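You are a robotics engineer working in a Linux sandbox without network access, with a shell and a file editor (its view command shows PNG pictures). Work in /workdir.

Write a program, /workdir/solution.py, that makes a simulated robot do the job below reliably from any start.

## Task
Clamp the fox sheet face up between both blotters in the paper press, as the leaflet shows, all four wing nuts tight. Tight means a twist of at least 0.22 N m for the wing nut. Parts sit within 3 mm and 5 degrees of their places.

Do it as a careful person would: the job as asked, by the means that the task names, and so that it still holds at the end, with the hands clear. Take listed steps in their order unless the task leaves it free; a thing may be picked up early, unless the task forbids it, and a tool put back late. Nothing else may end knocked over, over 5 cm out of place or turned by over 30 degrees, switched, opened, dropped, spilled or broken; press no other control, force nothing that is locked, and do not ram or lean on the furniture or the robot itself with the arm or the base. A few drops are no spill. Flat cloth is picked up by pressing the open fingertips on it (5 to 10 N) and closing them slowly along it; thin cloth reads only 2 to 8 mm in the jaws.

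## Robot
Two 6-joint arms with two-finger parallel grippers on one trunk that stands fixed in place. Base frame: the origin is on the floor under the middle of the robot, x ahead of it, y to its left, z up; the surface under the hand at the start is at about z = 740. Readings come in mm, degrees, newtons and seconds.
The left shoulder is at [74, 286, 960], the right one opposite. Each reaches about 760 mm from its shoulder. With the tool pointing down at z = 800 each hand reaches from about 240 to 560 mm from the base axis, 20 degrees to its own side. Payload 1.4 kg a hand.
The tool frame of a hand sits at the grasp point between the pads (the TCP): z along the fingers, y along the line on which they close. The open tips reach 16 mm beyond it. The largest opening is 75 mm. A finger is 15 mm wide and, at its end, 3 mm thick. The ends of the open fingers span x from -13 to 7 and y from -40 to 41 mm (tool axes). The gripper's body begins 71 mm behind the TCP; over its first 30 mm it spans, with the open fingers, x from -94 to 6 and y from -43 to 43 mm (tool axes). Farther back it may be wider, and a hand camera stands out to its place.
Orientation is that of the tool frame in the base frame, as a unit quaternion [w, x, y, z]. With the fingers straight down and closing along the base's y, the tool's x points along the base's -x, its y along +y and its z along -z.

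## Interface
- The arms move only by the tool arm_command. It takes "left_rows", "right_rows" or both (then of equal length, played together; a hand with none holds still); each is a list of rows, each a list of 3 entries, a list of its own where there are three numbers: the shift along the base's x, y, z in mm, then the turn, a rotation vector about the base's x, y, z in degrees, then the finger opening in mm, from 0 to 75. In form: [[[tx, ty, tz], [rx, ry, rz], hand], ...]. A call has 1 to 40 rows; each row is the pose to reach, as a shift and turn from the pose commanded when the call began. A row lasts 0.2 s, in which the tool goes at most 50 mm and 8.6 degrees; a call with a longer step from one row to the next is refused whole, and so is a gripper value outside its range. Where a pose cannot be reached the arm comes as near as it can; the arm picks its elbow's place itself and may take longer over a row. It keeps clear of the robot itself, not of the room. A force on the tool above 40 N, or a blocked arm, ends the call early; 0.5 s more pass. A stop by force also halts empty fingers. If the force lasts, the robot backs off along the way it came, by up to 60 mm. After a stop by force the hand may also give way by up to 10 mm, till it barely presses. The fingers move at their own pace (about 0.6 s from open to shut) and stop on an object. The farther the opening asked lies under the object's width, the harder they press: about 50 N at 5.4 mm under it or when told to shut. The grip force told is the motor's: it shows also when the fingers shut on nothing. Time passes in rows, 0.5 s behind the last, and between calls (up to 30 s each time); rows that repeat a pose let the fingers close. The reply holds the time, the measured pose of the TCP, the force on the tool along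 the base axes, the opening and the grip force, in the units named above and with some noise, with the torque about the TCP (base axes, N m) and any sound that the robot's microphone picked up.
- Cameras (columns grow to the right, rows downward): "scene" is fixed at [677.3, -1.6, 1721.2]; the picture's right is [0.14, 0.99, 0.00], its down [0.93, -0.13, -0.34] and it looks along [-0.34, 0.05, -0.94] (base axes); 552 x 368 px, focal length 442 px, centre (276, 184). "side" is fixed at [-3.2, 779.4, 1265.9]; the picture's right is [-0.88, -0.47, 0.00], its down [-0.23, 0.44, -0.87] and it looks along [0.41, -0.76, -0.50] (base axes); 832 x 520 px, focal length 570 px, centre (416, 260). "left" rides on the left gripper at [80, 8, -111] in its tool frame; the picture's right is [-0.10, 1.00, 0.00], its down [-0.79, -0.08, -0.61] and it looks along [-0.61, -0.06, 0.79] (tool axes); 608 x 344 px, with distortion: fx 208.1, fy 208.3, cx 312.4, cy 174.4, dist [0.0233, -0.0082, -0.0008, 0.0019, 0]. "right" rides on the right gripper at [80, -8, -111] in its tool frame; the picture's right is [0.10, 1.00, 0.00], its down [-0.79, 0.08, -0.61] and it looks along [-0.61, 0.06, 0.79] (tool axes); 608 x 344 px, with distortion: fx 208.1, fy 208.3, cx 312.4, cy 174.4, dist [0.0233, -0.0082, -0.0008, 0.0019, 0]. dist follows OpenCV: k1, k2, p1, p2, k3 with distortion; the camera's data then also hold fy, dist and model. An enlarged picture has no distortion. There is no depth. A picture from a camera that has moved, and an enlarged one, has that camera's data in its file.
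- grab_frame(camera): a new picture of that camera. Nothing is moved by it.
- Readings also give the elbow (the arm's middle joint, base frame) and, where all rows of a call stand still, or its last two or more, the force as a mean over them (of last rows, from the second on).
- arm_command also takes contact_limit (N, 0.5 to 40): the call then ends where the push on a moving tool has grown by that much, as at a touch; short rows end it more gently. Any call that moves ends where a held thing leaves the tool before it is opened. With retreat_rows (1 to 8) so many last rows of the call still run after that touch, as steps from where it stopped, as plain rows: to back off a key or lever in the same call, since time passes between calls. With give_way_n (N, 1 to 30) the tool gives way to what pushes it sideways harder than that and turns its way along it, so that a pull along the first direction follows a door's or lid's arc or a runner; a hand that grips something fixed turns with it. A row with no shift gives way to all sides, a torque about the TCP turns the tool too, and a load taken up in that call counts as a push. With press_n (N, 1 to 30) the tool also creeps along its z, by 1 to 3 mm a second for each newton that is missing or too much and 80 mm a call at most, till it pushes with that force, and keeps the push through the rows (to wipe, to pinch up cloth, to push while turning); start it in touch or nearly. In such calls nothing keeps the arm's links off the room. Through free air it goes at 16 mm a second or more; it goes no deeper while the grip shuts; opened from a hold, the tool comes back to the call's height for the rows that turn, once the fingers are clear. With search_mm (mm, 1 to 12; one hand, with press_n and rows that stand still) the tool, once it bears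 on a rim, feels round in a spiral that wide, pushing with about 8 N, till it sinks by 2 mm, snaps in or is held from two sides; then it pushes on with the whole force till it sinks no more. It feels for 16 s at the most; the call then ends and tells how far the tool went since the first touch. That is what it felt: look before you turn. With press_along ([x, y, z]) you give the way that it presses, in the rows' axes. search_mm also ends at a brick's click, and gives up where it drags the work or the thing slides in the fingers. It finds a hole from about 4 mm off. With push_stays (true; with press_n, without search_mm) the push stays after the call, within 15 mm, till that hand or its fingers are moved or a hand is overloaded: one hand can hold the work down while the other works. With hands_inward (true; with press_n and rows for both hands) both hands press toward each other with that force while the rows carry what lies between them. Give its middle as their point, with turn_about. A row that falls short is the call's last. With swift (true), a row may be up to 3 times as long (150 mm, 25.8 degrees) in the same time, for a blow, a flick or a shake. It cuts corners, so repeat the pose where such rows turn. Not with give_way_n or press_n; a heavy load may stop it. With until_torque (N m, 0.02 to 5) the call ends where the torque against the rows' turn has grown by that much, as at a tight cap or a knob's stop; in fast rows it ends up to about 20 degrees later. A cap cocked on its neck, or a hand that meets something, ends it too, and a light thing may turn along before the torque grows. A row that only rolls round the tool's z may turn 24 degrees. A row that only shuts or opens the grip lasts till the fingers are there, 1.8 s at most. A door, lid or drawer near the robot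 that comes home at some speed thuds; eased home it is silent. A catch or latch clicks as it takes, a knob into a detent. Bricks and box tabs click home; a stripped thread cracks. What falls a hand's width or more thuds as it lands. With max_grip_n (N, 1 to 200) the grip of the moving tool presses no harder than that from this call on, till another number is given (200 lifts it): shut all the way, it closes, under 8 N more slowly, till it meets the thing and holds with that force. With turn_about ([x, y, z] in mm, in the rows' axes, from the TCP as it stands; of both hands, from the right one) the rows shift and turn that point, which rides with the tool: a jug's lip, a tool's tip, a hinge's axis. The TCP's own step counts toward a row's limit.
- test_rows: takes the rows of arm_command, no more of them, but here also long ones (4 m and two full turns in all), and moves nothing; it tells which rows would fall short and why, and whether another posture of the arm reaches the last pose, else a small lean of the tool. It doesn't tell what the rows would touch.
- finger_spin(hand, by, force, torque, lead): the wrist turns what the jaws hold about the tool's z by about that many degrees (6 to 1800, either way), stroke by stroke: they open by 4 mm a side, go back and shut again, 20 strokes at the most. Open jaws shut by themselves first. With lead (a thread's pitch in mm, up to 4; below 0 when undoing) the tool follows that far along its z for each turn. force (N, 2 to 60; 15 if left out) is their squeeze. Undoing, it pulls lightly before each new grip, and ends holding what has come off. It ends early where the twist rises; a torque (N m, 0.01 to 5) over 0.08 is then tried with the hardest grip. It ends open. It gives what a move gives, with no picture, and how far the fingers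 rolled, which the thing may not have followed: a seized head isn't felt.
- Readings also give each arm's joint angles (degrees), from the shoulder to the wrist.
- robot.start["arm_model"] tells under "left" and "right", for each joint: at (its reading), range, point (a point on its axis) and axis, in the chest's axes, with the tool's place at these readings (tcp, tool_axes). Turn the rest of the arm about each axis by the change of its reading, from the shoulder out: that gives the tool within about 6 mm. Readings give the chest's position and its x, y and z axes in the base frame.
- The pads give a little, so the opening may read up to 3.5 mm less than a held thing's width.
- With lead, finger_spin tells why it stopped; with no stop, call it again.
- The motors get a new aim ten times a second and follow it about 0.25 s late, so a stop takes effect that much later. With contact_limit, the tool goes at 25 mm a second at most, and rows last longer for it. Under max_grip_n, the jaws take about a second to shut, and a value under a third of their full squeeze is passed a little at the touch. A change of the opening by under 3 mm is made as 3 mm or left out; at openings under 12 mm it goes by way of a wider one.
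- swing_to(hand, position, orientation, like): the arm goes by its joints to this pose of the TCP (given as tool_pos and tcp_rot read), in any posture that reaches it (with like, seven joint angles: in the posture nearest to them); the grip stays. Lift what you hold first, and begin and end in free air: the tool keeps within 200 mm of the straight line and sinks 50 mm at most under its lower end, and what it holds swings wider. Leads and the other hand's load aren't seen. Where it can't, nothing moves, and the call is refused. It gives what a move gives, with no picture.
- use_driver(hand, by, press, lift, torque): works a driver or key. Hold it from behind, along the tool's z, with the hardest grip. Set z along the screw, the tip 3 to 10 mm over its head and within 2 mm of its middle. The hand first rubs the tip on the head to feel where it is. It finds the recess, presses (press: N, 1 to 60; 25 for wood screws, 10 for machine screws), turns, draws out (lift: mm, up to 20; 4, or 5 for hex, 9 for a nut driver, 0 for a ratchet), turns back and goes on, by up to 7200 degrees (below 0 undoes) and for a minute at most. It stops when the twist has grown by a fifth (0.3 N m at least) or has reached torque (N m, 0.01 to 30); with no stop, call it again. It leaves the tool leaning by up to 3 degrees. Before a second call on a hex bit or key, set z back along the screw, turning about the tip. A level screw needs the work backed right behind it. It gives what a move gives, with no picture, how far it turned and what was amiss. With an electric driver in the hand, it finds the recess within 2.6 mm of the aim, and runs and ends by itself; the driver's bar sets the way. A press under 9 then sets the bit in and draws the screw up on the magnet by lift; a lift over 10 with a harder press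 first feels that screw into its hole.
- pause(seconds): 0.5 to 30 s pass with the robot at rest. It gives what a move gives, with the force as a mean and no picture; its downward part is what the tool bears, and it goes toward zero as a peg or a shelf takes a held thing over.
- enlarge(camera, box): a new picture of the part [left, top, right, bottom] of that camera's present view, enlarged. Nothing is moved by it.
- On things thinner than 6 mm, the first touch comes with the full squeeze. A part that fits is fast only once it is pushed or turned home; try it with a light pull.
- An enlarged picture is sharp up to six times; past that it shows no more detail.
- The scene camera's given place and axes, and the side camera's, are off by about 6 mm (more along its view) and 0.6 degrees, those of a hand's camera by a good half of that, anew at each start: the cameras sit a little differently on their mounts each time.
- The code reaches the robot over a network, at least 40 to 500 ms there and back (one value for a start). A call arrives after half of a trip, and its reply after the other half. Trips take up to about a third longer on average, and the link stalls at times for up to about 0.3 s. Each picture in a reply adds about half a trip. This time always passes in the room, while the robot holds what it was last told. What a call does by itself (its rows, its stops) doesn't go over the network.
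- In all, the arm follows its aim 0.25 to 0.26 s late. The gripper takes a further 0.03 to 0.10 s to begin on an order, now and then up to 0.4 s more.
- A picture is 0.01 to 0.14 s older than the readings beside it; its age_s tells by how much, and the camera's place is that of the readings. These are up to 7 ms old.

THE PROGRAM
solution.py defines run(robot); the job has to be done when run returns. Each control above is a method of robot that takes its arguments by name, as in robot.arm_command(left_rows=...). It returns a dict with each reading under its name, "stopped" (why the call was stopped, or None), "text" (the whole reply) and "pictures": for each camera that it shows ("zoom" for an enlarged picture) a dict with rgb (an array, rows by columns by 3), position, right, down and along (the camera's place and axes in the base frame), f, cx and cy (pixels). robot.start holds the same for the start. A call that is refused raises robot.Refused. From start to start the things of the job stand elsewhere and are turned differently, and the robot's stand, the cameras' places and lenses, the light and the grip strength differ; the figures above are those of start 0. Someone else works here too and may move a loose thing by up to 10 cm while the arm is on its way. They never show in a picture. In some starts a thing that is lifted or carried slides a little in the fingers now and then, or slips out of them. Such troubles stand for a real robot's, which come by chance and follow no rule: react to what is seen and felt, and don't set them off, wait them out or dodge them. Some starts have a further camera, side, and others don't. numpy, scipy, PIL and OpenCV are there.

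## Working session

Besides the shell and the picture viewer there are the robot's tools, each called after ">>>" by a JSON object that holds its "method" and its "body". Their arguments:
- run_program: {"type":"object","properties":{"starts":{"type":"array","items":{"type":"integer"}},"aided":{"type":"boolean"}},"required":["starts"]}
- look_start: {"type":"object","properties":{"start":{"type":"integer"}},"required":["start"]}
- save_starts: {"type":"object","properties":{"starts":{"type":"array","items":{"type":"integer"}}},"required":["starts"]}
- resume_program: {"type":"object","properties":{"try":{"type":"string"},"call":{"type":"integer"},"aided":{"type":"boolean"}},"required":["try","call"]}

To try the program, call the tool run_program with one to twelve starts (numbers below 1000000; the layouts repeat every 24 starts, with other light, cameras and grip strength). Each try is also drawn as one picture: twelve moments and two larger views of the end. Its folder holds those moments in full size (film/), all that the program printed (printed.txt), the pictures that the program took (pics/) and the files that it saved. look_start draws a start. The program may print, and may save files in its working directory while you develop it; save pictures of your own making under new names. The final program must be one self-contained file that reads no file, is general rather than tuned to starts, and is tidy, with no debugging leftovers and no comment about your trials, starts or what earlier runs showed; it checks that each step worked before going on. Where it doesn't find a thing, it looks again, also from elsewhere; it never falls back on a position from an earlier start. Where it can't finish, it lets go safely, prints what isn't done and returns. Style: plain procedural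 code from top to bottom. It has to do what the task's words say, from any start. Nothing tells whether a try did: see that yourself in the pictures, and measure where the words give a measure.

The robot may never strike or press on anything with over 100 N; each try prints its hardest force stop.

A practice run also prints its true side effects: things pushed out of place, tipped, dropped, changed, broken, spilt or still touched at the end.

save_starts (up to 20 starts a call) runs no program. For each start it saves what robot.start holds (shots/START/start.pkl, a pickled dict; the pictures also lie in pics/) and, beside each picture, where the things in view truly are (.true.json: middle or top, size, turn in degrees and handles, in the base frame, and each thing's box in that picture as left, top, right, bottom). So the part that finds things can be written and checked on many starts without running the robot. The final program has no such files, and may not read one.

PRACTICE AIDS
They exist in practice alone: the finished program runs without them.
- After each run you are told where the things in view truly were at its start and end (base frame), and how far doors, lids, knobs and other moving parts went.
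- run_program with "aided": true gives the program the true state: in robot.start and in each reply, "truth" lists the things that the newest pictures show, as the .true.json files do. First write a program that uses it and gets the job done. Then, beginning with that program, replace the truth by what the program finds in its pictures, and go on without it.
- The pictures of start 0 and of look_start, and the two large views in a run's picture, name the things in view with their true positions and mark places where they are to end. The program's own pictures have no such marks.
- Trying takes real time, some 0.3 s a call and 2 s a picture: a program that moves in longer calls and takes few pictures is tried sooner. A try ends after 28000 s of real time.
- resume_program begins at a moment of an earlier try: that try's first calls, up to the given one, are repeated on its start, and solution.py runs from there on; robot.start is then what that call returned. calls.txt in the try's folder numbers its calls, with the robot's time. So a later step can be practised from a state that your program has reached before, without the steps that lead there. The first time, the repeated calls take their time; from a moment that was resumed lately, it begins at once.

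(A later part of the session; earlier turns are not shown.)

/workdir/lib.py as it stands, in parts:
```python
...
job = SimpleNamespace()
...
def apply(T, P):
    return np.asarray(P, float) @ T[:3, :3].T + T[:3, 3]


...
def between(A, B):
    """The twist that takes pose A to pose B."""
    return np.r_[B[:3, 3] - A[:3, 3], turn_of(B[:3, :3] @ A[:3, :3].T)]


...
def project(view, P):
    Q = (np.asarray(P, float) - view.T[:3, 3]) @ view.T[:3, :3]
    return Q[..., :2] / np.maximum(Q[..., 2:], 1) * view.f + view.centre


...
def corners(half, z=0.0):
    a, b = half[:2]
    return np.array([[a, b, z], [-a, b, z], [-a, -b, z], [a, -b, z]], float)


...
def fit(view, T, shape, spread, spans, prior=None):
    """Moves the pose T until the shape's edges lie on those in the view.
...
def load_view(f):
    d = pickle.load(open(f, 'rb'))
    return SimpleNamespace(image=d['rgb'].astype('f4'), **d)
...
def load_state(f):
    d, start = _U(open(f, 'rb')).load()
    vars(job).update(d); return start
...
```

```bash
cd /workdir && cat src/c_vis.py src/d_shapes.py
```

```text
# ---------------------------------------------------------------- pictures

def camera_pose(picture):
    axes = np.c_[picture["right"], picture["down"], picture["along"]]
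    return pose(Rotation.from_matrix(axes).as_matrix(), picture["position"])


def make_view(picture, T):
    return SimpleNamespace(image=picture["rgb"].astype("f4"), T=T, f=picture["f"],
                           centre=np.array([picture["cx"], picture["cy"]]), screens=[])


def project(view, P):
    Q = (np.asarray(P, float) - view.T[:3, 3]) @ view.T[:3, :3]
    return Q[..., :2] / np.maximum(Q[..., 2:], 1) * view.f + view.centre


def back_project(view, pixels, z):
    """Where the rays through the pixels meet the level z."""
    xy = (np.asarray(pixels, float) - view.centre) / view.f
    rays = np.concatenate([xy, np.ones_like(xy[..., :1])], -1) @ view.T[:3, :3].T
    return view.T[:3, 3] + rays * (z - view.T[2, 3]) / rays[..., 2:]


def sample(image, pixels):
    grid = (pixels.reshape(len(pixels), -1, 2) - 0.5).astype("f4")
    values = cv2.remap(image, grid, None, cv2.INTER_LINEAR, borderMode=cv2.BORDER_REPLICATE)
    return values.reshape(pixels.shape[:-1] + image.shape[2:])


def enlarged(camera, T, points, pad):
    """An enlarged picture, from a camera at pose T, that holds the points and pad mm round them."""
    whole = make_view(job.robot.start["pictures"][camera], T)
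    size = np.array(whole.image.shape[1::-1], float)
    points = np.reshape(points, (-1, 3))
    pixels = project(whole, points)
    border = pad * whole.f / max(60, apply(inv(T), points)[:, 2].mean())
    low, high = np.clip(pixels.min(0) - border, 0, size), np.clip(pixels.max(0) + border, 0, size)
    half = size / 2 * np.clip(((high - low) / size).max(), 1 / 6, 0.97)
    middle = np.clip((low + high) / 2, half, size - half)
    box = [int(round(v)) for v in np.r_[middle - half, middle + half]]
    return make_view(job.robot.enlarge(camera=camera, box=box)["pictures"]["zoom"], T)


def finger_bodies(arm):
    rim = np.array([[7, 0, 17], [-6, 0, 17], [7, 4, 17], [-6, 4, 17], [7, 17, -30], [7, 0, -30],
                    [-48, 0, -30], [-48, 8, -30]]) + arm.gap / 2 * Y
    return [apply(tool_pose(arm), rim * [1, side, 1]) for side in (1, -1)]


def scene_view(points, pad):
    view = enlarged("scene", job.scene_pose, points, pad)
    for arm in job.arms:
        T = tool_pose(arm)
        view.screens += finger_bodies(arm) + [apply(T, block((52, 45), -200, -30) - 45 * X),
                                              apply(T, block((55, 20), -142, -100) + 55 * X)]
    return view


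def hand_view(arm, points, pad):
    view = enlarged(arm.name, tool_pose(arm) @ camera_mount(arm), points, pad)
    view.screens = finger_bodies(arm)
    return view


def in_sight(view, P, border=3):
    pixels = project(view, P)
    return ((pixels > border) & (pixels < np.array(view.image.shape[1::-1]) - border)).all(-1)


# ---------------------------------------------------------------- colours

def tints(colour):
    """Logarithms of red over green, blue over green, and green."""
    logs = np.log(colour + 4)
    return logs[..., 0] - logs[..., 1], logs[..., 2] - logs[..., 1], logs[..., 1]


def woody(colour):
    red, blue, _ = tints(colour)
    return ramp(red - blue, 0.10, 0.22) * ramp(red, 0.0, 0.06)


def brassy(colour):
    red, blue, _ = tints(colour)
    return ramp(-blue, 0.12, 0.35) * ramp(-blue - 1.5 * red, -0.05, 0.12)


def bluish(colour):
    red, blue, _ = tints(colour)
    return ramp(blue - red, 0.2, 0.32) * ramp(blue, 0.04, 0.1)


def greenness(colour):
    red, blue, _ = tints(colour)
    return -red - blue / 2


def darkness(colour):
    return (5.5 - tints(colour)[2]) * (1 - woody(colour) / 4)


def contrast(a, b):
    return np.abs(a - b).sum(-1) / (a + b + 20).sum(-1)


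# An edge rule rates the colours just inside, on and just outside a supposed edge.

def dark_line(inside, on, outside):
    sides = np.minimum(inside[..., 1], outside[..., 1])
    return np.clip((sides - on[..., 1]) / (sides + 10), 0, 1) * np.maximum(woody(inside), woody(outside))


def any_edge(inside, on, outside):
    return contrast(inside, outside)


def dark_inside(inside, on, outside):
    return np.maximum((outside - inside).sum(-1), 0) / (inside + outside + 20).sum(-1)


def green_inside(inside, on, outside):
    return contrast(inside, outside) * ramp(greenness(inside) - greenness(outside), 0, 0.08) * (1 - woody(outside))


def blue_inside(inside, on, outside):
    return contrast(inside, outside) * bluish(inside)


def wood_inside(inside, on, outside):
    return contrast(inside, outside) * woody(inside)


def wood_outside(inside, on, outside):
    return contrast(inside, outside) * woody(outside)


def brass_inside(inside, on, outside):
    return contrast(inside, outside) * np.maximum(brassy(inside) - 0.7 * brassy(outside), 0)


# ---------------------------------------------------------------- shapes

def corners(half, z=0.0):
    a, b = half[:2]
    return np.array([[a, b, z], [-a, b, z], [-a, -b, z], [a, -b, z]], float)


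def along_sides(points, count, closed=True):
    """Points on the sides of a polygon and the directions of these sides."""
    starts, ends = (points, np.roll(points, -1, 0)) if closed else (points[:-1], points[1:])
    share = ((np.arange(count) + 0.5) / count)[:, None]
    P = starts[:, None] + (ends - starts)[:, None] * share
    return P.reshape(-1, 3), np.repeat(unit(ends - starts), count, 0)


def circle(centre, radius, count):
    angles = np.arange(count) * 2 * np.pi / count
    outward = np.c_[np.cos(angles), np.sin(angles), 0 * angles]
    return centre + radius * outward, np.cross(Z, outward)


def cylinder(radius, low, high):
    return np.vstack([circle(z * Z, radius, 32)[0] for z in (low, high)])


def block(half, low, high):
    return np.vstack([corners(half, low), corners(half, high)])


def picture_plane(eye, P, middle):
    """P as seen from the eye, in mm across the line of sight to the middle; anticlockwise stays so."""
    back = unit(eye - middle)
    across = unit(np.cross([0.6, 0.8, 0] if abs(back[2]) > 0.7 else Z, back))
    Q = (P - eye) @ np.c_[across, np.cross(back, across), back]
    return Q[:, :2] * np.linalg.norm(eye - middle) / np.maximum(-Q[:, 2:], 1)


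def rim_of(points):
    return cv2.convexHull(points.astype("f4"), returnPoints=False)[:, 0]


def uncovered(eye, P, parts, margin):
    """Which of the points lie outside the outlines of the convex parts."""
    free, spots = np.ones(len(P), bool), picture_plane(eye, P, P.mean(0))
    for part in parts:
        rim = picture_plane(eye, part, P.mean(0))
        rim = rim[rim_of(rim)]
        side = unit(np.roll(rim, -1, 0) - rim)
        free &= ((spots[:, None] - rim) * np.c_[side[:, 1], -side[:, 0]]).sum(2).max(1) > margin
    return free


def silhouette(eye, parts, step):
    """Points and directions on the outline of a body made of convex parts."""
    points, directions = [], []
    for i, part in enumerate(parts):
        rim = part[rim_of(picture_plane(eye, part, part.mean(0)))]
        sides = np.roll(rim, -1, 0) - rim
        ends = np.cumsum(np.linalg.norm(sides, axis=1))
        marks = np.arange(step / 2, ends[-1], step)
        side = np.searchsorted(ends, marks)
        D = unit(sides[side])
        P = rim[side] + sides[side] - D * (ends[side] - marks)[:, None]
        free = uncovered(eye, P, parts[:i] + parts[i + 1:], step / 3)
        points.append(P[free])
        directions.append(D[free])
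    return np.vstack(points), np.vstack(directions)


def make_kind(body, likeness, rule, step, marks=()):
    """A kind of part: convex pieces, the look of its outline, and edges marked on its top."""
    points = np.vstack(body)
    return SimpleNamespace(body=body, likeness=likeness, rule=rule, step=step, marks=marks,
                           middle=(points.max(0) + points.min(0)) / 2, half=np.ptp(points, axis=0) / 2)


WING = np.array([[x, y, z] for y in (-1.9, 1.9) for x, z in
                 ((5.9, 2.3), (13.2, 4.4), (20, 12.6), (17.9, 20.6), (11.6, 20.4), (6.1, 10.1))])
NUT = make_kind([cylinder(8, 0, 10.4), WING, WING * [-1, 1, 1]], brassy, brass_inside, 1.2,
                [circle(10.4 * Z, 4.4, 20) + (dark_inside,)])
WASHER = make_kind([cylinder(11, -4, 4)], darkness, dark_inside, 1.5, [circle(4 * Z, 4.4, 20) + (any_edge,)])
PLATE = make_kind([block(PRESS, 0, PLATE_THICK), block(HANDLE, PLATE_THICK, HANDLE_TOP)], woody, any_edge, 8,
                  [circle(stud + PLATE_THICK * Z, 5, 12) + (dark_inside,) for stud in STUDS])
BASE = make_kind([block(PRESS, -17, 0)], woody, None, 8, [along_sides(corners(OUTLINE), 30) + (dark_line,)])
BLOTTER = make_kind([block((83, 62), -1, 1)], bluish, blue_inside, 5)
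FOX = make_kind([block((74, 52.5), -0.3, 0.3)], None, any_edge, 5)


def edges_of(kind, eye):
    """The edges (points, directions, rule) that a part shows to an eye given in its own axes."""
    edges = [silhouette(eye, kind.body, kind.step) + (kind.rule,)] if kind.rule else []
    for P, D, rule in kind.marks:
        if unit(eye - P[0])[2] > 0.3:
            free = uncovered(eye, P, kind.body[1:], kind.step / 3)
            edges.append((P[free], D[free], rule))
    return edges


# ---------------------------------------------------------------- fitting shapes to pictures

def outward(view, T, P, D):
    """The pixels of the points P, which run anticlockwise along D as seen, and their outward normals."""
    pixels = project(view, apply(T, P))
    tangent = unit(project(view, apply(T, P + 0.1 * D)) - pixels)
    return pixels, np.c_[-tangent[:, 1], tangent[:, 0]]


def find_edges(view, T, P, D, rule, span):
    """Seeks edges up to span pixels across the projected points: their places, normals and strengths."""
    pixels, normal = outward(view, T, P, D)
    steps = np.arange(-int(2 * span) - 5, int(2 * span) + 6) / 2
    spots = (pixels[:, None, None] + steps[:, None, None] * normal[:, None, None]
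             + np.array([[-1.5], [0], [1.5]]) * (normal[:, ::-1] * [1, -1])[:, None, None])
    profile = sample(view.image, spots).mean(2)
    score, steps = rule(profile[:, :-8], profile[:, 4:-4], profile[:, 8:]), steps[4:-4]
    peaks = score[:, 1:-1] * (score[:, 1:-1] >= np.maximum(score[:, :-2], score[:, 2:]))
    best, each = np.argmax(peaks * (1 - 0.6 * (steps[1:-1] / span) ** 2), 1), np.arange(len(P))
    a, b, c = (score[each, best + i] for i in range(3))
    offset = steps[best + 1] + 0.25 * np.clip((a - c) / (a - 2 * b + c - 1e-9), -1, 1)
    if rule is not dark_line:
        across = profile[each[:, None], best[:, None] + np.arange(11)]
        change = across[:, -1:] - across[:, :1]
        mix = ((across - across[:, :1]) * change).sum(2) / ((change ** 2).sum(2) + 1)
        offset = steps[best + 1] + (5.5 - np.clip(mix, 0, 1).sum(1)) / 2
    return pixels + offset[:, None] * normal, normal, ramp(peaks[each, best], 0.025, 0.1)


def fit(view, T, shape, spread, spans, prior=None):
    """Moves the pose T until the shape's edges lie on those in the view.

    The shape is a kind of part or a list of edges; spread tells how far the pose may leave
    the prior. Returns the pose and the share of the visible edge points that were found.
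    """
    prior, stiffness = T if prior is None else prior, 1 / np.square(spread)
    for span in spans:
        seen, total = [], 0
        for P, D, rule in shape if isinstance(shape, list) else edges_of(shape, apply(inv(T), view.T[:3, 3])):
            total += len(P)
            if len(P):
                shown = in_sight(view, apply(T, P)) & uncovered(view.T[:3, 3], apply(T, P), view.screens, 0.5)
                if shown.any():
                    seen.append((P[shown],) + find_edges(view, T, P[shown], D[shown], rule, span))
        if not seen:
            return T, 0.0
        P, spots, normal, strength = (np.concatenate(column) for column in zip(*seen))

        def misses(U):
            return ((project(view, apply(U, P)) - spots) * normal).sum(1)

        for step in range(6):
            miss = misses(T)
            J = np.array([misses(twisted(T, 0.01 * e)) - miss for e in np.eye(6)]).T / 0.01
            scale = max(0.8, 0.7 * span * 0.6 ** step)
            weight = strength / (1 + (miss / scale) ** 2) ** 2 / max(1, scale) ** 2
            T = twisted(T, -np.linalg.solve(J.T @ (J * weight[:, None]) + np.diag(stiffness),
                                            J.T @ (weight * miss) + between(prior, T) * stiffness))
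    slack = max(1.5, 0.25 * pixels_per_mm(view, T))
    job.last_fit = view, spots, strength, strength * (np.abs(misses(T)) < slack)  # DEV
    return T, float(np.sum(strength * (np.abs(misses(T)) < slack)) / max(len(P), 0.4 * total))


def pixels_per_mm(view, T):
    return view.f / max(50, apply(inv(view.T), T[:3, 3])[2])


def best_overlaps(view, kind, guesses, reach):
    """The guesses, each moved level by up to reach mm to where it covers the most likeness; best first."""
    scale = pixels_per_mm(view, guesses[0])
    step = max(1.0, reach * scale / 15)
    shifts = np.stack(np.meshgrid(*[np.arange(-15, 16) * step] * 2), -1).reshape(-1, 1, 2)
    likeness = cv2.GaussianBlur(kind.likeness(view.image).astype("f4"), (0, 0), 0.6 * step)
    depth, rated = max(1.3 * step, kind.step * scale * 0.7), []
    for T in guesses:
        pixels, normal = outward(view, T, *silhouette(apply(inv(T), view.T[:3, 3]), kind.body, 2 * kind.step))
        inner, outer = (sample(likeness, pixels + side * depth * normal + shifts) for side in (-1, 1))
        score = np.clip(inner - outer, -0.4, 0.4).mean(1)
        spot = project(view, T[:3, 3]) + shifts[score.argmax(), 0]
        rated.append((score.max(), pose(T[:3, :3], back_project(view, spot, T[2, 3]))))
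    return [T for score, T in sorted(rated, key=lambda r: -r[0])]


def locate(view, kind, guesses, reach, spread, tries=3):
    """The pose of a part that lies within reach mm of one of the guesses, and how well it fits."""
    first = max(4, min(22, (1 + reach / 6) * pixels_per_mm(view, guesses[0])))
    spans = [first, 0.6 * first + 1, 0.3 * first + 1.5, 3, 2]
    best = (guesses[0], -1.0)
    for T in best_overlaps(view, kind, guesses, reach)[:tries]:
        best = max(best, fit(view, T, kind, spread, spans), key=lambda result: result[1])
        if best[1] > 0.85:
            break
    fit(view, best[0], kind, spread, [2])  # DEV
    return best


def swivelled(T, angles):
    return [pose(rot(Z, a) @ T[:3, :3], T[:3, 3]) for a in angles]
```

```bash
cd /workdir && cat src/e_survey.py src/f_cal.py
```

```text
# ---------------------------------------------------------------- finding the things

MAP = np.stack(np.meshgrid(np.arange(180, 820, 2.0), np.arange(-600, 820, 2.0), indexing="ij"), -1)
# Where the sheets stand in their rack, in the order in which they are laid.
SLOTS = [(BLOTTER, 2, 67), (FOX, 49, 57.5), (BLOTTER, -48, 67)]


def new_part(kind, T, state="loose"):
    return SimpleNamespace(kind=kind, T=T, state=state)


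def box_of(part):
    return part.T @ flat(*part.kind.middle), part.kind.half


def stud_foot(i):
    return apply(job.base, STUDS[i])


def obstacles():
    """Boxes (pose, half sizes) round everything that the arms must keep clear of."""
    if not job.nuts and not job.washers:
        return {"unknown": (flat(750, 0, 750), (500, 1200, 130))}
    boxes = {"table": (job.board @ flat(200, 0, -58), (410, 1200, 50)),
             "board": (job.board @ flat(0, 0, -20), (*BOARD, 20)),
             "leaflet": (job.board @ pose(rot(Y, 31), [255, 60, 120]), (6, 270, 165)),
             "shirts": (job.board @ flat(100, -850, 40), (250, 380, 60)),
             "base": (job.base @ flat(0, 0, -11), (*PRESS, 11)),
             "rack": (job.rack @ flat(0, 0, 14), (50, 70, 14))}
    for i, stud in enumerate(STUDS):
        boxes["stud%d" % i] = (job.base @ flat(*stud + STUD_HEIGHT / 2 * Z), (4, 4, STUD_HEIGHT / 2))
    if job.plate.state != "held":
        boxes["plate"] = (job.plate.T @ flat(0, 0, PLATE_THICK / 2), (*PRESS, PLATE_THICK / 2))
        boxes["handle"] = (job.plate.T @ flat(0, 0, HANDLE_TOP / 2), (*HANDLE, HANDLE_TOP / 2))
    for part in job.sheets + job.washers + job.nuts:
        if part.state != "held":
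            boxes[name_of(part)] = box_of(part)
    return boxes


def name_of(part):
    return "handle" if part is job.plate else "part%d" % id(part)


def map_points(z):
    return np.dstack([MAP, np.full(MAP.shape[:2], z)])


def top_down(view, z):
    """The view drawn as a map of the level z, and which of the map's cells it shows."""
    return sample(view.image, project(view, map_points(z))), in_sight(view, map_points(z))


def masked_mean(values, mask, kernel):
    total, weight = (cv2.filter2D(a.astype("f4"), -1, kernel.astype("f4"), borderType=cv2.BORDER_CONSTANT)
                     for a in (values * mask, mask))
    return total / np.maximum(weight, 0.5 * kernel.sum())


def peaks(score, apart, count):
    """Map cells of the highest scores, at least so many mm apart."""
    score, cells = score.copy(), []
    for _ in range(count):
        cell = np.unravel_index(score.argmax(), score.shape)
        if score[cell] > 0:
            cells.append(cell)
        score[np.linalg.norm(MAP - MAP[cell], axis=2) < apart] = 0
    return cells


def rectangles(evidence, half, z, yaws, allowed, count):
    """Poses of the rectangles that best match a map of evidence for (1) and against (-1) them."""
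    reach = 2 * int(np.hypot(*half) / 2) + 20
    offsets = np.stack(np.meshgrid(*[np.arange(-reach, reach + 1, 2.0)] * 2, indexing="ij"), -1)
    scores = []
    for yaw in yaws:
        beyond = (np.abs(offsets @ rot(Z, yaw)[:2, :2]) - half).max(-1)
        kernel = np.where(beyond < 0, 1, -1.0 * (beyond < 18)).astype("f4")
        scores.append(cv2.filter2D(evidence.astype("f4"), -1, kernel, borderType=cv2.BORDER_CONSTANT))
    scores = np.array(scores)
    return [flat(*MAP[cell], z, yaws[scores[:, cell[0], cell[1]].argmax()])
            for cell in peaks(scores.max(0) * allowed, 150, count)]


def over_board(points, margin):
    return (np.abs(apply(inv(job.board), points)[..., :2]) < np.add(BOARD, margin)).all(-1)


def find_board(view):
    image, shown = top_down(view, BOARD_Z)
    bare = shown & (woody(image) < 0.2) & (bluish(image) < 0.2) & (image[..., 1] > 30)
    near = (np.abs(MAP - [490, 100]) < [200, 350]).all(-1)
    table, board = np.percentile(greenness(image)[bare & near], [15, 85])
    evidence = (2 * ramp(greenness(image), table, board) - 1) * bare
    boards = rectangles(evidence, BOARD, BOARD_Z, np.arange(-8, 8.1, 1), near, 1)
    if not boards:
        raise Trouble("the drawing board was not found")
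    rim = [along_sides(corners(BOARD), 40) + (green_inside,)]
    job.board = fit(view, boards[0], rim, [10, 10, 0.01, 0.01, 0.01, 2], [6, 4, 2])[0]


def wooden_rectangles(view):
    image, shown = top_down(view, 762)
    evidence = (2 * woody(image) - 1) * shown * (apply(inv(job.board), map_points(762))[..., 0] > -BOARD[0] - 25)
    return rectangles(evidence, PRESS, 762, np.arange(0, 180, 5), over_board(map_points(762), 60), 3)


def whole_board(margin):
    return apply(job.board, corners(np.add(BOARD, margin)))


def locate_base(view, guess, reach):
    return locate(view, BASE, swivelled(guess, (0, -4, 4)), reach, [30, 30, 30, 5, 5, 5])


def locate_plate(view, guess, reach):
    return locate(view, PLATE, swivelled(guess, (0, -4, 4)), reach, [30, 30, 4, 3, 3, 5])


def find_boards(view, look):
    """Tells the press base from the plate among the wooden rectangles; returns their poses or None."""
    base, plate = None, None
    for T in wooden_rectangles(view):
        close = look(apply(T, corners(PRESS)), 25)
        as_base, base_fit = locate_base(close, levelled(T, BASE_Z), 20)
        as_plate, plate_fit = locate_plate(close, levelled(T, BOARD_Z), 20) if base_fit < 0.6 else (None, 0)
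        show("board", close, T[:3, 3], base_fit, plate_fit)  # DEV
        if base_fit >= 0.6 and base is None:
            base = as_base
        if plate_fit > 0.55 and plate is None:
            plate = as_plate
        if base is not None and plate is not None:
            break
    return base, plate


def slot_pose(rack, index):
    _, y, z = SLOTS[index]
    return rack @ pose(rot(X, 2) @ np.c_[-X, Z, Y], [0, y, z])


def find_rack(view, look):
    """Finds the rack by the blotters that stand in it; returns its pose or None."""
    standing = [i for i in (0, 2) if job.sheets[i].state == "racked"]
    blotters = make_kind([apply(slot_pose(np.eye(4), i), BLOTTER.body[0]) for i in standing], bluish, blue_inside, 5)
    image, shown = top_down(view, 830)
    allowed = shown & over_board(map_points(830), 30) & (box_distance(job.base, (*PRESS, 99), map_points(830)) > 30)
    for cell in peaks(cv2.GaussianBlur((bluish(image) * allowed).astype("f4"), (0, 0), 20), 100, 2):
        guesses = [flat(*MAP[cell], BOARD_Z, yaw) @ flat(*-blotters.middle * [1, 1, 0]) for yaw in range(-24, 25, 4)]
        close = look(apply(guesses[6], np.vstack(blotters.body)), 45)
        rack, found = locate(close, blotters, guesses, 45, [30, 30, 2, 1, 1, 5])
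        show("rack", close, rack[:3, 3], heading(rack[:3, 0]), found)  # DEV
        if found > 0.35:
            return levelled(rack, BOARD_Z)
    return None


def hidden_by_things(view, z):
    """Which cells of the map of the level z are covered by the large things or hidden behind them."""
    bodies = [apply(job.base, BASE.body[0]), apply(job.plate.T, PLATE.body[0]), apply(job.rack, block((70, 70), 0, 28))]
    bodies += [apply(sheet.T, sheet.kind.body[0]) for sheet in job.sheets if sheet.state == "racked"]
    mask = np.zeros(view.image.shape[:2], "u1")
    for body in bodies + view.screens:
        if apply(inv(view.T), body)[:, 2].min() > 20:
            cv2.fillConvexPoly(mask, cv2.convexHull(project(view, body).astype("i4")), 1)
    return sample(mask.astype("f4"), project(view, map_points(z))) > 0.1


def resting_poses(kind, x, y):
    """The ways in which a nut or a washer can lie at this place, and how far a fit may leave them."""
    level = BOARD_Z if over_board([x, y, BOARD_Z], 0) else TABLE_Z
    if kind is NUT:
        upright = [flat(x, y, level, yaw) for yaw in range(0, 180, 15)]
        lying = [flat(x, y, level + 8, yaw) @ pose(rot(X, -90), -10 * Y) for yaw in range(0, 360, 15)]
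        return upright + lying, [20, 20, 1.5, 4, 4, 15]
    beyond = np.abs(apply(inv(job.board), [x, y, BOARD_Z])[:2]) - BOARD
    if abs(beyond.max()) > 14:
        return [flat(x, y, level + 4)], [20, 20, 1.5, 2, 2, 1]
    poses = [flat(x, y, BOARD_Z + 4), flat(x, y, TABLE_Z + 4)]
    for axis in np.flatnonzero(beyond > -14):
        downhill = job.board[:3, axis] * np.sign(([x, y, BOARD_Z] - job.board[:3, 3]) @ job.board[:3, axis])
        poses += [pose(rot(np.cross(Z, downhill), tilt), [x, y, BOARD_Z + 1.5]) for tilt in (22, 40)]
    return poses, [20, 20, 1.5, 10, 10, 10]


def find_small(view, look, kind, wanted):
    """The loose nuts or washers that the view shows, each confirmed by a closer look."""
    image, shown = top_down(view, 754)
    shown &= ~hidden_by_things(view, 754)
    radius = np.hypot(*np.mgrid[-30:31:2, -30:31:2])
    inner = 10 if kind is WASHER else 14
    values = kind.likeness(image)
    score = (masked_mean(values, shown, radius < inner)
             - masked_mean(values, shown, (radius > inner + 4) & (radius < inner + 12)))
    if kind is WASHER:
        score *= 1 - ramp(cv2.blur(brassy(image).astype("f4"), (9, 9)), 0.05, 0.2)
    local = apply(inv(job.board), map_points(754))
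    allowed = shown & over_board(map_points(754), 100) & (np.abs(local[..., 0]) < BOARD[0] + 22)
    parts = []
    for cell in peaks((score - 0.08) * allowed, 20, wanted + 4):
        guesses, spread = resting_poses(kind, *MAP[cell])
        close = look([*MAP[cell], 754], 35)
        T, found = locate(close, kind, guesses, 14, spread, 4)
        show("small", close, MAP[cell], score[cell], T[:3, 3], tilt_of(T), found)  # DEV
        if found > 0.55 and all(np.linalg.norm(T[:3, 3] - part.T[:3, 3]) > 12 for part in parts):
            parts.append(new_part(kind, T))
        if len(parts) == wanted:
            break
    return parts


def survey():
    """The first look round: sets the world's level by the press base and finds all the things."""
    find_board(scene_view(map_points(BOARD_Z)[::30, ::30], 0))
    base, _ = find_boards(scene_view(whole_board(60), 0), scene_view)
    if base is None:
        raise Trouble("the press base was not found")
    job.base = levelled(base, BASE_Z)
    job.scene_pose = job.base @ inv(base) @ job.scene_pose
    view = scene_view(whole_board(100), 0)
    find_board(view)
    job.plate = new_part(PLATE, find_boards(view, scene_view)[1])
    job.sheets = [new_part(kind, None, "racked") for kind, _, _ in SLOTS]
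    job.rack = find_rack(view, scene_view)
    for i, sheet in enumerate(job.sheets):
        sheet.T = slot_pose(job.rack, i)
    job.washers = find_small(view, scene_view, WASHER, 4)
    job.nuts = find_small(view, scene_view, NUT, 4)


# ---------------------------------------------------------------- calibration

def finger_edges():
    """The outlines of the fully open fingers as the hand's camera sees them."""
    rim = np.array([[5, 17.8, -35], [5.5, 7.45, -11.4], [5.5, 2.55, 15.5], [5.5, 0, 15.5],
                    [-5.8, -0.2, 16], [-30, 0.5, -11]]) + 37.5 * Y
    P, D = along_sides(rim, 7, closed=False)
    return [(P, D, dark_inside), (P * [1, -1, 1], D * [-1, 1, -1], dark_inside)]


def calibration_poses(arm):
    """A few widely different postures from which the hand's camera sees the press base."""
    options = []
    for yaw, lean, sway, distance in itertools.product(range(-150, 151, 25), (-15, 5, 25), (-30, -15, 0, 15, 30),
                                                       (240, 310)):
        R = rot(X, sway) @ pointing_down(yaw, lean)
        sight = R @ [-0.45, 0, 0.89]
        T = pose(R, job.base[:3, 3] - distance * sight - R @ arm.mount[:3, 3])
        q, room = joints_for(arm, T)
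        if sight[2] < -0.62 and room > 4 and clearance(arm_balls(arm, q, 75)) > 45:
            options.append((q, T))
    if len(options) < 5:
        raise Trouble("the %s hand cannot look at the press base" % arm.name)
    scale = np.array([1, 1, 1, 1.5, 1.5, 0.6])
    chosen = [min(options, key=lambda o: o[0][5])]
    while len(chosen) < 5:
        chosen.append(max(options, key=lambda o: min(np.linalg.norm((o[0] - c[0]) * scale) for c in chosen)))
    return sorted(chosen, key=lambda o: o[0][5])


def solve_errors(arm, sightings, mounts):
    """Fits the arm's errors to where its camera truly was, and to where that sees the fingertips."""
    tips = np.median([apply(inv(M), [0, 0, 10]) for M in mounts], axis=0) if mounts else None

    def misses(errors):
        arm.errors = errors
        mount = camera_mount(arm)
        terms = [between(true_pose(arm, q, play), camera @ inv(mount)) / ([0.8] * 3 + [0.15] * 3)
                 for q, play, camera in sightings]
        if mounts:
            terms.append((apply(mount, tips) - [0, 0, 10]) / 0.05)
        return np.concatenate(terms + [errors / ERROR_SPREAD])

    result = least_squares(misses, arm.errors, x_scale=ERROR_SPREAD, loss="soft_l1", f_scale=3, ftol=1e-4)
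    arm.errors = result.x
    log("cal", arm.name, len(sightings), len(mounts), result.x, "rms", np.sqrt(np.mean(result.fun ** 2)))  # DEV


def calibrate(arm):
    sightings, mounts = [], []
    fingertips = [[6, 45, 16], [6, -45, 16], [6, 55, -30], [6, -55, -30]]
    for q, T in calibration_poses(arm):
        travel(arm, T if joints_for(arm, T)[1] > 0 else true_pose(arm, q), 75)
        note(job.robot.pause(seconds=0.5))
        view = hand_view(arm, np.vstack([apply(job.base, corners(PRESS)), apply(tool_pose(arm), fingertips)]), 15)
        seen, found = locate_base(view, job.base, 55)
        show("cal", view, found)  # DEV
        if found > 0.5:
            sightings.append((arm.q, arm.play, job.base @ inv(seen) @ view.T))
        view.T, view.screens = arm.mount, []
        seen, found = fit(view, np.eye(4), finger_edges(), [6, 6, 6, 0.3, 0.3, 0.3], [16, 10, 6, 3, 2])
        log("tips", between(np.eye(4), seen), found)  # DEV
        if found > 0.7:
            mounts.append(inv(seen) @ arm.mount)
        if len(sightings) == 1:
            solve_errors(arm, sightings, mounts)
    if len(sightings) < 3 or not mounts:
        raise Trouble("the %s hand's camera could not be calibrated" % arm.name)
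    solve_errors(arm, sightings, mounts)
```

```bash
cd /workdir && cat src/g_grip.py src/h_sheets.py src/dev.py exp4.py exp5.py exp6.py build.py mm.py
```

```text
# ---------------------------------------------------------------- taking and holding

TIP_CORNERS = np.array([[6.0, 0, 17], [-5.5, 0, 17]])
# Widths of the parts where they are gripped, and the opening with which the fingers come.
HUB, WINGS, WASHER_WIDTH = (16, 30), (39.5, 54), (22, 36)


def tips_round(point, R, level):
    """The tool pose with the very ends of the fingers round the point and down on the level."""
    T = pose(R, point - R @ [0.3 + 4 * -R[2, 0], 0, 13])
    return shifted(T, (level - apply(T, TIP_CORNERS)[:, 2].min()) * Z)


def can_reach(arm, T, opening, skip, load=None, lift=45):
    """Whether the hand fits at T, and above it, with the fingers' ends allowed on the surface."""
    q, room = joints_for(arm, T)
    if room < 1 or joints_for(arm, shifted(T, lift * Z))[1] < 0:
        return False
    balls = arm_balls(arm, q, opening, load)
    ends = np.linalg.norm(balls[:, :3] - apply(T, 17 * Z), axis=1) < opening / 2 + 22
    floors = ("table", "board", "base", "plate")
    return (clearance(balls[~ends], skip) > 5 and clearance(balls[ends], tuple(skip) + floors) > 1.5
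            and clearance(balls[ends] + [0, 0, 6, 0], skip) > 1.5)


def look_at(arm, part, spread, reach=18, guesses=None):
    """Finds a loose part anew with the hand's camera."""
    view = hand_view(arm, apply(part.T, np.vstack(part.kind.body)), reach + 4)
    T, found = locate(view, part.kind, guesses or [part.T], reach, spread)
    show("look", view, between(part.T, T), found)  # DEV
    if found < 0.5:
        raise Trouble("a part is not where it was seen")
    part.T = T


def rise(arm, height, speed=15):
    return glide(arm, shifted(tool_pose(arm), height * Z), speed=speed)


def bear_down(arm, T, depth=5):
    """Goes straight to T and asks for so many mm more, so that the soft arm rests lightly there."""
    return checked(glide(arm, T, shifted(T, -depth * Z), speed=7))


def take_hold(arm, part, width, slack=3.5):
    """Shuts the fingers on a part and notes how it lies in the hand."""
    gap = fingers(arm, 0)
    log("gap", gap, width)  # DEV
    if not width - slack - 1 < gap < width + 1.5:
        raise Trouble("the fingers did not close on the part as they should")
    arm.held, arm.hold, part.state = part, inv(tool_pose(arm)) @ part.T, "held"
    carry(arm, arm.hold)


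def carry(arm, hold):
    half = arm.held.kind.half
    step = max(8, half.max() / 4)
    points = box_points(np.maximum(half - 3, 0), step) + arm.held.kind.middle
    arm.hold, arm.load = hold, np.c_[apply(hold, points), np.full(len(points), 3.0)]


def let_go(arm, opening, state="loose"):
    fingers(arm, opening)
    if arm.held:
        arm.held.T, arm.held.state = tool_pose(arm) @ arm.hold, state
    arm.held = arm.hold = arm.load = None


def check_hold(arm, view=None):
    """Measures how the small part in the hand lies now."""
    part, tool = arm.held, tool_pose(arm)
    view = view or hand_view(arm, apply(tool @ arm.hold, np.vstack(part.kind.body)), 10)
    own = SimpleNamespace(**{**vars(view), "T": inv(tool) @ view.T,
                             "screens": [apply(inv(tool), body) for body in view.screens]})
    rule = edge_of_held(part.kind)
    hold, found = locate(own, rule, [arm.hold], 6, [4, 1, 2, 2, 8, 5])
    show("hold", own, hold[:3, 3], between(arm.hold, hold), found)  # DEV
    if found < 0.4:
        raise Trouble("the part is no longer in the hand as it was")
    carry(arm, hold)


def edge_of_held(kind):
    return kind


def pick_small(arm, part, grasp, size):
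    """Picks up a nut or a washer; grasp(pose of the part) gives the tool pose to take it with."""
    width, opening = size
    spread = resting_poses(part.kind, *part.T[:2, 3])[1]
    travel(arm, shifted(grasp(part.T), 42 * Z), opening)
    look_at(arm, part, spread)
    above = shifted(grasp(part.T), (part.kind.half[2] * 2 + 4) * Z)
    checked(glide(arm, above))
    settle(arm, above, 1.5)
    look_at(arm, part, spread, 6)
    T = grasp(part.T)
    bear_down(arm, T)
    log("down", between(T, tool_pose(arm)), arm.force)  # DEV
    take_hold(arm, part, width)
    checked(rise(arm, 30))
    check_hold(arm)


# ---------------------------------------------------------------- sheets

SHEET_OPENING, SHEET_BITE = 26, 20


def stack_height(count):
    return sum(2 * sheet.kind.half[2] for sheet in job.sheets[:count])


def sheet_places(index):
    """The poses that the sheet may have on the base; a blotter may lie either way up."""
    kind = job.sheets[index].kind
    return [job.base @ flat(0, 0, stack_height(index) + kind.half[2], yaw) @ pose(rot(Y, flip), 0 * Z)
            for yaw in (0, 180) for flip in ((0,) if kind is FOX else (0, 180))]


def propped(place, kind, tilt):
    """The sheet with its far edge at its place and its held edge raised."""
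    return turned(place, apply(place, -kind.half[1] * Y), unit(np.cross(place[:3, 1], Z)), tilt)


def sheet_grip(kind, side, lean):
    """The tool in the sheet's axes, holding the middle of its top edge."""
    R = np.c_[side * X, side * Z, -Y] @ rot(Y, -lean)
    return pose(R, (kind.half[1] - SHEET_BITE) * Y - R @ (16 * Z))


def easing_down(place, kind, hold, tilt):
    """Tool poses in which the open lower finger lets the sheet's edge sink and then slides from under it."""
    R = (propped(place, kind, tilt) @ inv(hold))[:3, :3]
    back, up_finger = place[:3, 1], propped(place, kind, tilt)[:3, 1]
    tip = [0, -np.sign(R[2, 1]) * SHEET_OPENING / 2, 16]
    edges = [(apply(propped(place, kind, a), kind.half[1] * Y), bite)
             for a, bite in zip(np.linspace(tilt - 12, 6.5, 6), np.linspace(SHEET_BITE - 2, 8, 6))]
    poses = [pose(R, edge - bite * up_finger - R @ tip) for edge, bite in edges]
    return poses + [shifted(poses[-1], 16 * back), shifted(poses[-1], 22 * back + 30 * Z)]


def plan_sheet(index):
    """The arm, grip, place and tilt with the most room for taking this sheet and laying it."""
    sheet, options = job.sheets[index], []
    skip = [name_of(other) for other in job.sheets[:index + 1]]
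    for arm, side, lean in itertools.product(job.arms, (1, -1), (0, 12, 24, 36)):
        grip = sheet_grip(sheet.kind, side, lean)
        taking = [sheet.T @ grip, shifted(sheet.T @ grip, 50 * Z)]
        room = min(joints_for(arm, T)[1] for T in taking)
        if room < 2 or not posture_ok(arm, taking[0], SHEET_OPENING, 6, skip):
            continue
        for place, tilt in itertools.product(sheet_places(index), (28, 34, 40, 48)):
            laying = [propped(place, sheet.kind, tilt) @ grip] + easing_down(place, sheet.kind, inv(grip), tilt)[3:]
            laying.append(shifted(laying[0], 30 * Z))
            least = min([room] + [joints_for(arm, T)[1] for T in laying])
            if least > 2 and all(posture_ok(arm, T, SHEET_OPENING, 8, skip + ["base"]) for T in laying):
                options.append((min(least, 15) - lean / 6 - tilt / 4 - 4 * arm.side, arm, grip, place, tilt))
    if not options:
        raise Trouble("no hand can bring the sheet to the press")
    log("sheet plan", len(options), [(o[0], o[1].name, o[4]) for o in [max(options, key=lambda o: o[0])]])  # DEV
    return max(options, key=lambda o: o[0])[1:]


def take_sheet(arm, sheet, grip):
    above = shifted(sheet.T @ grip, 45 * Z)
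    beside = shifted(above, 55 * sheet.T[:3, 2])
    travel(arm, beside if posture_ok(arm, beside, SHEET_OPENING, 10) else above, SHEET_OPENING)
    view = hand_view(arm, apply(sheet.T, sheet.kind.body[0]), 15)
    view.screens.append(apply(sheet.T, block((56, 18), 0, 12) - (sheet.kind.half[1] - 9) * Y))
    T, found = fit(view, sheet.T, sheet.kind, [6, 6, 2, 0.7, 0.7, 3], [14, 9, 5, 3, 2])
    show("sheet", view, between(sheet.T, T), found)  # DEV
    if found < 0.4:
        raise Trouble("a sheet is not where it was seen")
    sheet.T = T
    checked(glide(arm, shifted(T @ grip, 30 * Z)))
    settle(arm, shifted(T @ grip, 30 * Z), 2)
    checked(glide(arm, T @ grip, speed=10))
    settle(arm, T @ grip, 1.2)
    take_hold(arm, sheet, 2 * sheet.kind.half[2])
    checked(rise(arm, 45, 10))


def see_held_sheet(arm):
    sheet, expected = arm.held, tool_pose(arm) @ arm.hold
    view = scene_view(apply(expected, sheet.kind.body[0]), 20)
    T, found = fit(view, expected, sheet.kind, [5, 5, 0.02, 1, 1, 3], [14, 9, 5, 3, 2])
    show("held", view, between(expected, T), found)  # DEV
    if found < 0.5:
        raise Trouble("the sheet is not in the hand as it was")
    carry(arm, inv(tool_pose(arm)) @ T)


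def lay_sheet(arm, place, tilt):
    sheet = arm.held
    wanted = propped(place, sheet.kind, tilt)
    travel(arm, shifted(wanted, 25 * Z) @ inv(arm.hold))
    for height in (10, 4):
        see_held_sheet(arm)
        T = shifted(wanted, height * Z) @ inv(arm.hold)
        checked(glide(arm, T, speed=10))
        settle(arm, T, 0.7)
    see_held_sheet(arm)
    T = wanted @ inv(arm.hold)
    checked(glide(arm, shifted(T, -2.5 * Z), speed=3))
    see_held_sheet(arm)  # DEV
    log("touch", between(wanted, tool_pose(arm) @ arm.hold), arm.force)  # DEV


def release_sheet(arm, place, tilt):
    sheet = arm.held
    poses = easing_down(place, sheet.kind, arm.hold, tilt)
    let_go(arm, SHEET_OPENING, "laid")
    sheet.T = place
    checked(glide(arm, *poses, speed=8))


def sheet_offset(index):
    """How far the laid sheet is from its place: shift and turn."""
    sheet = job.sheets[index]
    view = scene_view(apply(sheet.T, sheet.kind.body[0]), 25)
    T, found = fit(view, sheet.T, sheet.kind, [10, 10, 0.01, 0.01, 0.01, 5], [16, 10, 5, 3, 2])
    show("laid", view, between(sheet.T, T), found)  # DEV


# development aids
import pickle, time, os
np.set_printoptions(precision=2, suppress=True, linewidth=200)
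_n = [0]
def log(*a):
    with open('log.txt', 'a') as f:
        print('[%.0f #%d]' % (getattr(job, 'now', 0), getattr(job, 'calls', 0)), *[('%.2f' % x if isinstance(x, (float, np.floating)) else x) for x in a], file=f)
def overlay(view):
    im = np.ascontiguousarray(view.image[:, :, ::-1].astype('u1'))
    v, uv, w, g = getattr(job, 'last_fit', (None,) * 4)
    if v is view:
        for p, gg, ww in zip(uv, g, w):
            if abs(p).max() < 5000: cv2.circle(im, (int(p[0]), int(p[1])), 1, (0, 255, 0) if gg > .3 else (0, 0, 255) if ww > .3 else (255, 0, 0), -1)
    return im
def show(name, view, *a, **extra):
    _n[0] += 1
    os.makedirs('dbg', exist_ok=True)
    f = 'dbg/%03d_%s' % (_n[0], name)
    cv2.imwrite(f + '.jpg', overlay(view), [1, 88])
    pickle.dump(dict(rgb=view.image.astype('u1'), T=view.T, f=view.f, centre=view.centre, screens=view.screens, tools=[tool_pose(x) for x in job.arms], gaps=[x.gap for x in job.arms], **extra), open(f + '.pkl', 'wb'))
    log(f[4:], *a)
def load_view(f):
    d = pickle.load(open(f, 'rb'))
    return SimpleNamespace(image=d['rgb'].astype('f4'), **d)
class Spy:
    def __init__(s, r): s.r = r; s.start = r.start; s.Refused = r.Refused; job.calls = 0; job.truth = r.start.get('truth')
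    def __getattr__(s, k):
        def call(**kw):
            job.calls += 1
            r = getattr(s.r, k)(**kw)
            job.now = r.get('time_s', getattr(job, 'now', 0))
            if r.get('truth'): job.truth = r['truth']
            odd = [l for l in r['text'].split('\n') if not l.startswith(('time_s', 'left_', 'right_', 'chest', 'left joints', 'right joints', 'taken')) and 'times; it has' not in l]
            if odd: log('   >>', k, ' | '.join(odd)[:400])
            return r
        return call
KINDS = dict(NUT=NUT, WASHER=WASHER, PLATE=PLATE, BLOTTER=BLOTTER, FOX=FOX)
class _P(pickle.Pickler):
    def persistent_id(s, o):
        for k, v in KINDS.items():
            if o is v: return k
class _U(pickle.Unpickler):
    def persistent_load(s, k): return KINDS[k]
def snapshot(name):
    d = {k: v for k, v in vars(job).items() if k not in ('robot', 'last_fit')}
    with open('state_%s.pkl' % name, 'wb') as f: _P(f).dump((d, job.robot.start))
    log('snapshot', name)
def load_state(f):
    d, start = _U(open(f, 'rb')).load()
    vars(job).update(d); return start
def restore(robot, f):
    start = load_state(f); calls = job.calls
    now = robot.start
    job.robot = Spy(robot); job.robot.start = start; job.calls = calls
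    if 'left_tool_pos' in now: note(now)
def truth(name):
    return [t for t in job.truth if t['name'] == name]
def shot(name, cam, P, pad):
    if cam == 'side': v = enlarged('side', camera_pose(job.robot.start['pictures']['side']), P, pad)
    elif cam == 'scene': v = scene_view(P, pad)
    else: v = hand_view(cam, P, pad)
    show(name, v); return v
def record(arm, part, options):
    with open('moves.pkl', 'ab') as f: pickle.dump((arm.name, np.array([inverse(arm, T)[0] for T in part]), arm.q, arm.held and arm.held.kind.half[0], arm.force, arm.torque, arm.gap, list(options)), f)
def begin(robot):
    job.robot=Spy(robot)
    job.arms=[make_arm('left'),make_arm('right')];note(robot.start)
    job.scene_pose=camera_pose(robot.start['pictures']['scene'])
    job.nuts=job.washers=[]
    for a in job.arms: park(a)
    survey()
    for a in job.arms[::-1]:
        calibrate(a)
        if a.name=='right': park(a)
    snapshot('cal')
def run(robot):
    begin(robot);L,R=job.arms
    nut=max(job.nuts,key=lambda n:n.T[1,3])
    for flip in (0,180):
        grasp=lambda T:tips_round(apply(T,4*Z),pointing_down(heading(T[:3,0])+flip,0),T[2,3])
        if can_reach(L,grasp(nut.T),30,[name_of(nut)]): break
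    else: log('no grasp');return
    pick_small(L,nut,grasp,HUB)
    i=int(np.argmin([np.linalg.norm(stud_foot(i)-L.root) for i in range(4)]));tip=stud_foot(i)+STUD_HEIGHT*Z
    yaw=heading(tip-L.root)+100
    T=flat(*tip,0)@inv(pose(pointing_down(yaw).T,L.hold[:3,3]))
    travel(L,shifted(T,28*Z));settle(L,shifted(T,28*Z))
    shot('stud',L,[tip,tip-35*Z,tip+45*Z],10)
    snapshot('hover')
def rel(name):
    job.robot.grab_frame(camera='scene')
    b=truth('press base')[0]
    for t in truth(name): log('TRUE',name,np.subtract(t['centre'],b['centre']),wrap(t['yaw']-b['yaw'],180),t['tilt'],t['foot_top_z'])
def run(robot):
    restore(robot,'/workdir/runs/013_start12/state_cal.pkl');L,R=job.arms
    park(L)
    for i in range(3):
        arm,grip,place,tilt=plan_sheet(i)
        take_sheet(arm,job.sheets[i],grip)
        lay_sheet(arm,place,tilt)
        park(arm)
        sheet_offset(i);rel('blotter');rel('fox sheet')
    snapshot('sheets')
def watch(arm,sheet,place,S):
    view=scene_view(apply(place,sheet.kind.body[0]),40)
    best=None
    for a in (0,4,8,12,16,20,24,28,32):
        T,f=fit(view,propped(place,sheet.kind,a),sheet.kind,[15,15,.5,8,8,3],[22,14,9,5,3,2])
        if best is None or f>best[1]: best=T,f
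    T,f=best
    R=tool_pose(arm);tip=apply(R,[0,-np.sign(R[2,1])*arm.gap/2,16])
    log('far edge',apply(inv(place)@T,-sheet.kind.half[1]*Y),'near',apply(inv(place)@T,sheet.kind.half[1]*Y),'tip',apply(inv(place),tip),'fit',f)
    return T
def run(robot):
    restore(robot,'/workdir/runs/013_start12/state_cal.pkl');L,R=job.arms
    park(L)
    arm,grip,place,tilt=plan_sheet(0);sheet=job.sheets[0]
    take_sheet(arm,sheet,grip)
    lay_sheet(arm,place,tilt);job.place=place
    snapshot('touch')
    poses=easing_down(place,sheet.kind,arm.hold,tilt)
    let_go(arm,SHEET_OPENING,'laid');watch(arm,sheet,place,None)
    glide(arm,*poses[:6],speed=8);watch(arm,sheet,place,None);log('     tracking',between(poses[5],tool_pose(arm)))
    shot('low','side',apply(place,sheet.kind.body[0]),30)
    glide(arm,*poses[6:],speed=8);watch(arm,sheet,place,None)
import sys,glob,re
# usage: build.py [final | experiment file]
mode=sys.argv[1] if len(sys.argv)>1 else 'dev'
parts=sorted(glob.glob('/workdir/src/[a-z]_*.py'))
s=''.join(open(p).read() for p in parts)
if mode=='final':
    s=''.join(l for l in s.splitlines(True) if not l.rstrip().endswith('# DEV')).rstrip()+'\n'
else:
    s+=open('/workdir/src/dev.py').read()
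    open('/workdir/lib.py','w').write(s)
    if mode!='dev': s+=open(mode).read()
open('/workdir/solution.py','w').write(s)
compile(s,'solution.py','exec')
import sys,cv2,numpy as np
# usage: mm.py ncols scale files...
nc=int(sys.argv[1]); sc=float(sys.argv[2])
ims=[]
for f in sys.argv[3:]:
    im=cv2.imread(f)
    if im is None: print('missing',f); continue
    if sc!=1: im=cv2.resize(im,None,fx=sc,fy=sc,interpolation=cv2.INTER_AREA if sc<1 else cv2.INTER_CUBIC)
    cv2.putText(im,f.split('/')[-1][:-4],(3,14),0,0.45,(0,255,255),1); ims.append(im)
H=max(i.shape[0] for i in ims);W=max(i.shape[1] for i in ims)
ims=[cv2.copyMakeBorder(i,0,H-i.shape[0],0,W-i.shape[1],0) for i in ims]
while len(ims)%nc: ims.append(ims[0]*0)
cv2.imwrite('/workdir/pics/m.png',np.vstack([np.hstack(ims[i:i+nc]) for i in range(0,len(ims),nc)]))
```

View /workdir/start0/pics/000_side.png

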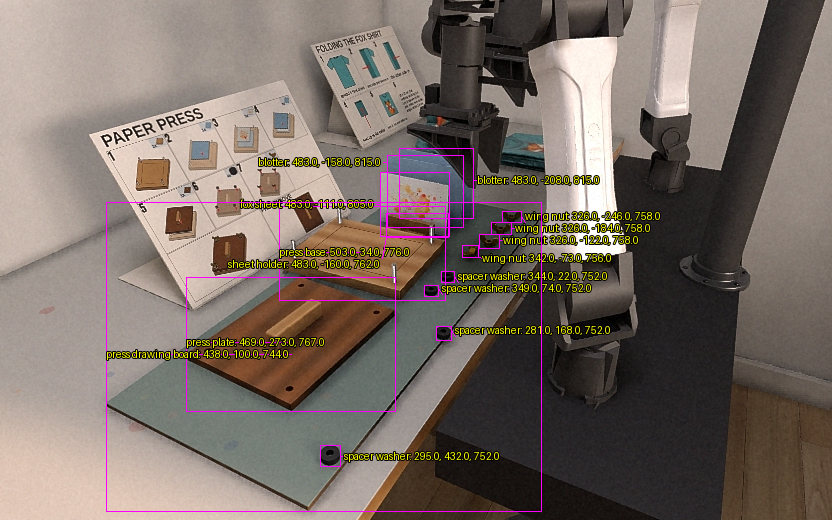

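View /workdir/runs/016_start12/dbg/001_sheet.jpg

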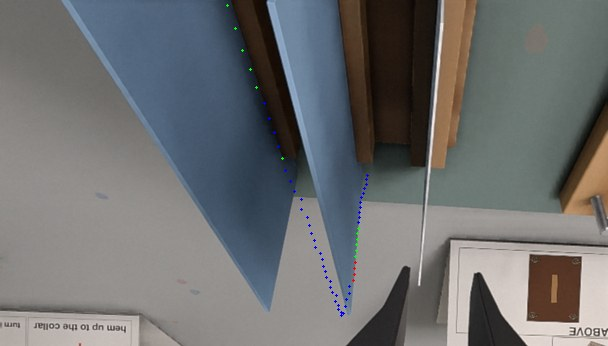

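```bash
cd /workdir && cat runs/016_start12/log.txt; python3 build.py; cat > t2.py <<'E'
from lib import *
import lib
st=load_state('runs/013_start12/state_cal.pkl')
v=load_view('runs/016_start12/dbg/001_sheet.pkl')
sh=job.sheets[0]
print(sh.T, v.f, v.T[:3,3])
im=np.ascontiguousarray(v.image[:,:,::-1].astype('u1'))
for s in job.sheets:
    P=project(v,apply(s.T,corners(s.kind.half)))
    cv2.polylines(im,[P.astype('i4')],True,(0,0,255),1)
cv2.imwrite('pics/m.png',im)
T=sh.T
for sp in [14,9,5,3,2]:
    T,f=fit(v,T,sh.kind,[6,6,2,.7,.7,3],[sp],sh.T);print(sp,between(sh.T,T),f)
E
python3 t2.py
```

```text
[72 #53] sheet plan 11 [(5.0, 'right', 40)]
[77 #55] 001_sheet [ 2.07 -1.58  0.54  0.02 -0.01  1.62] 0.21
[[ -1.     0.    -0.01 485.54]
 [ -0.01  -0.03   1.   -73.34]
 [  0.     1.     0.03 815.  ]
 [  0.     0.     0.     1.  ]] 372.4 [357.14 -33.15 986.7 ]
14 [-1.61 -0.85 -0.22 -0.3   0.13  2.42] 0.16595211625099182
9 [-0.05 -1.26  0.04 -0.16  0.09  2.35] 0.1875029057264328
5 [ 1.6  -1.52  0.42 -0.06  0.03  1.93] 0.16484434902668
3 [ 1.93 -1.53  0.5  -0.02  0.01  1.76] 0.18701931834220886
2 [ 2.07 -1.58  0.54  0.02 -0.01  1.62] 0.2059270292520523
```

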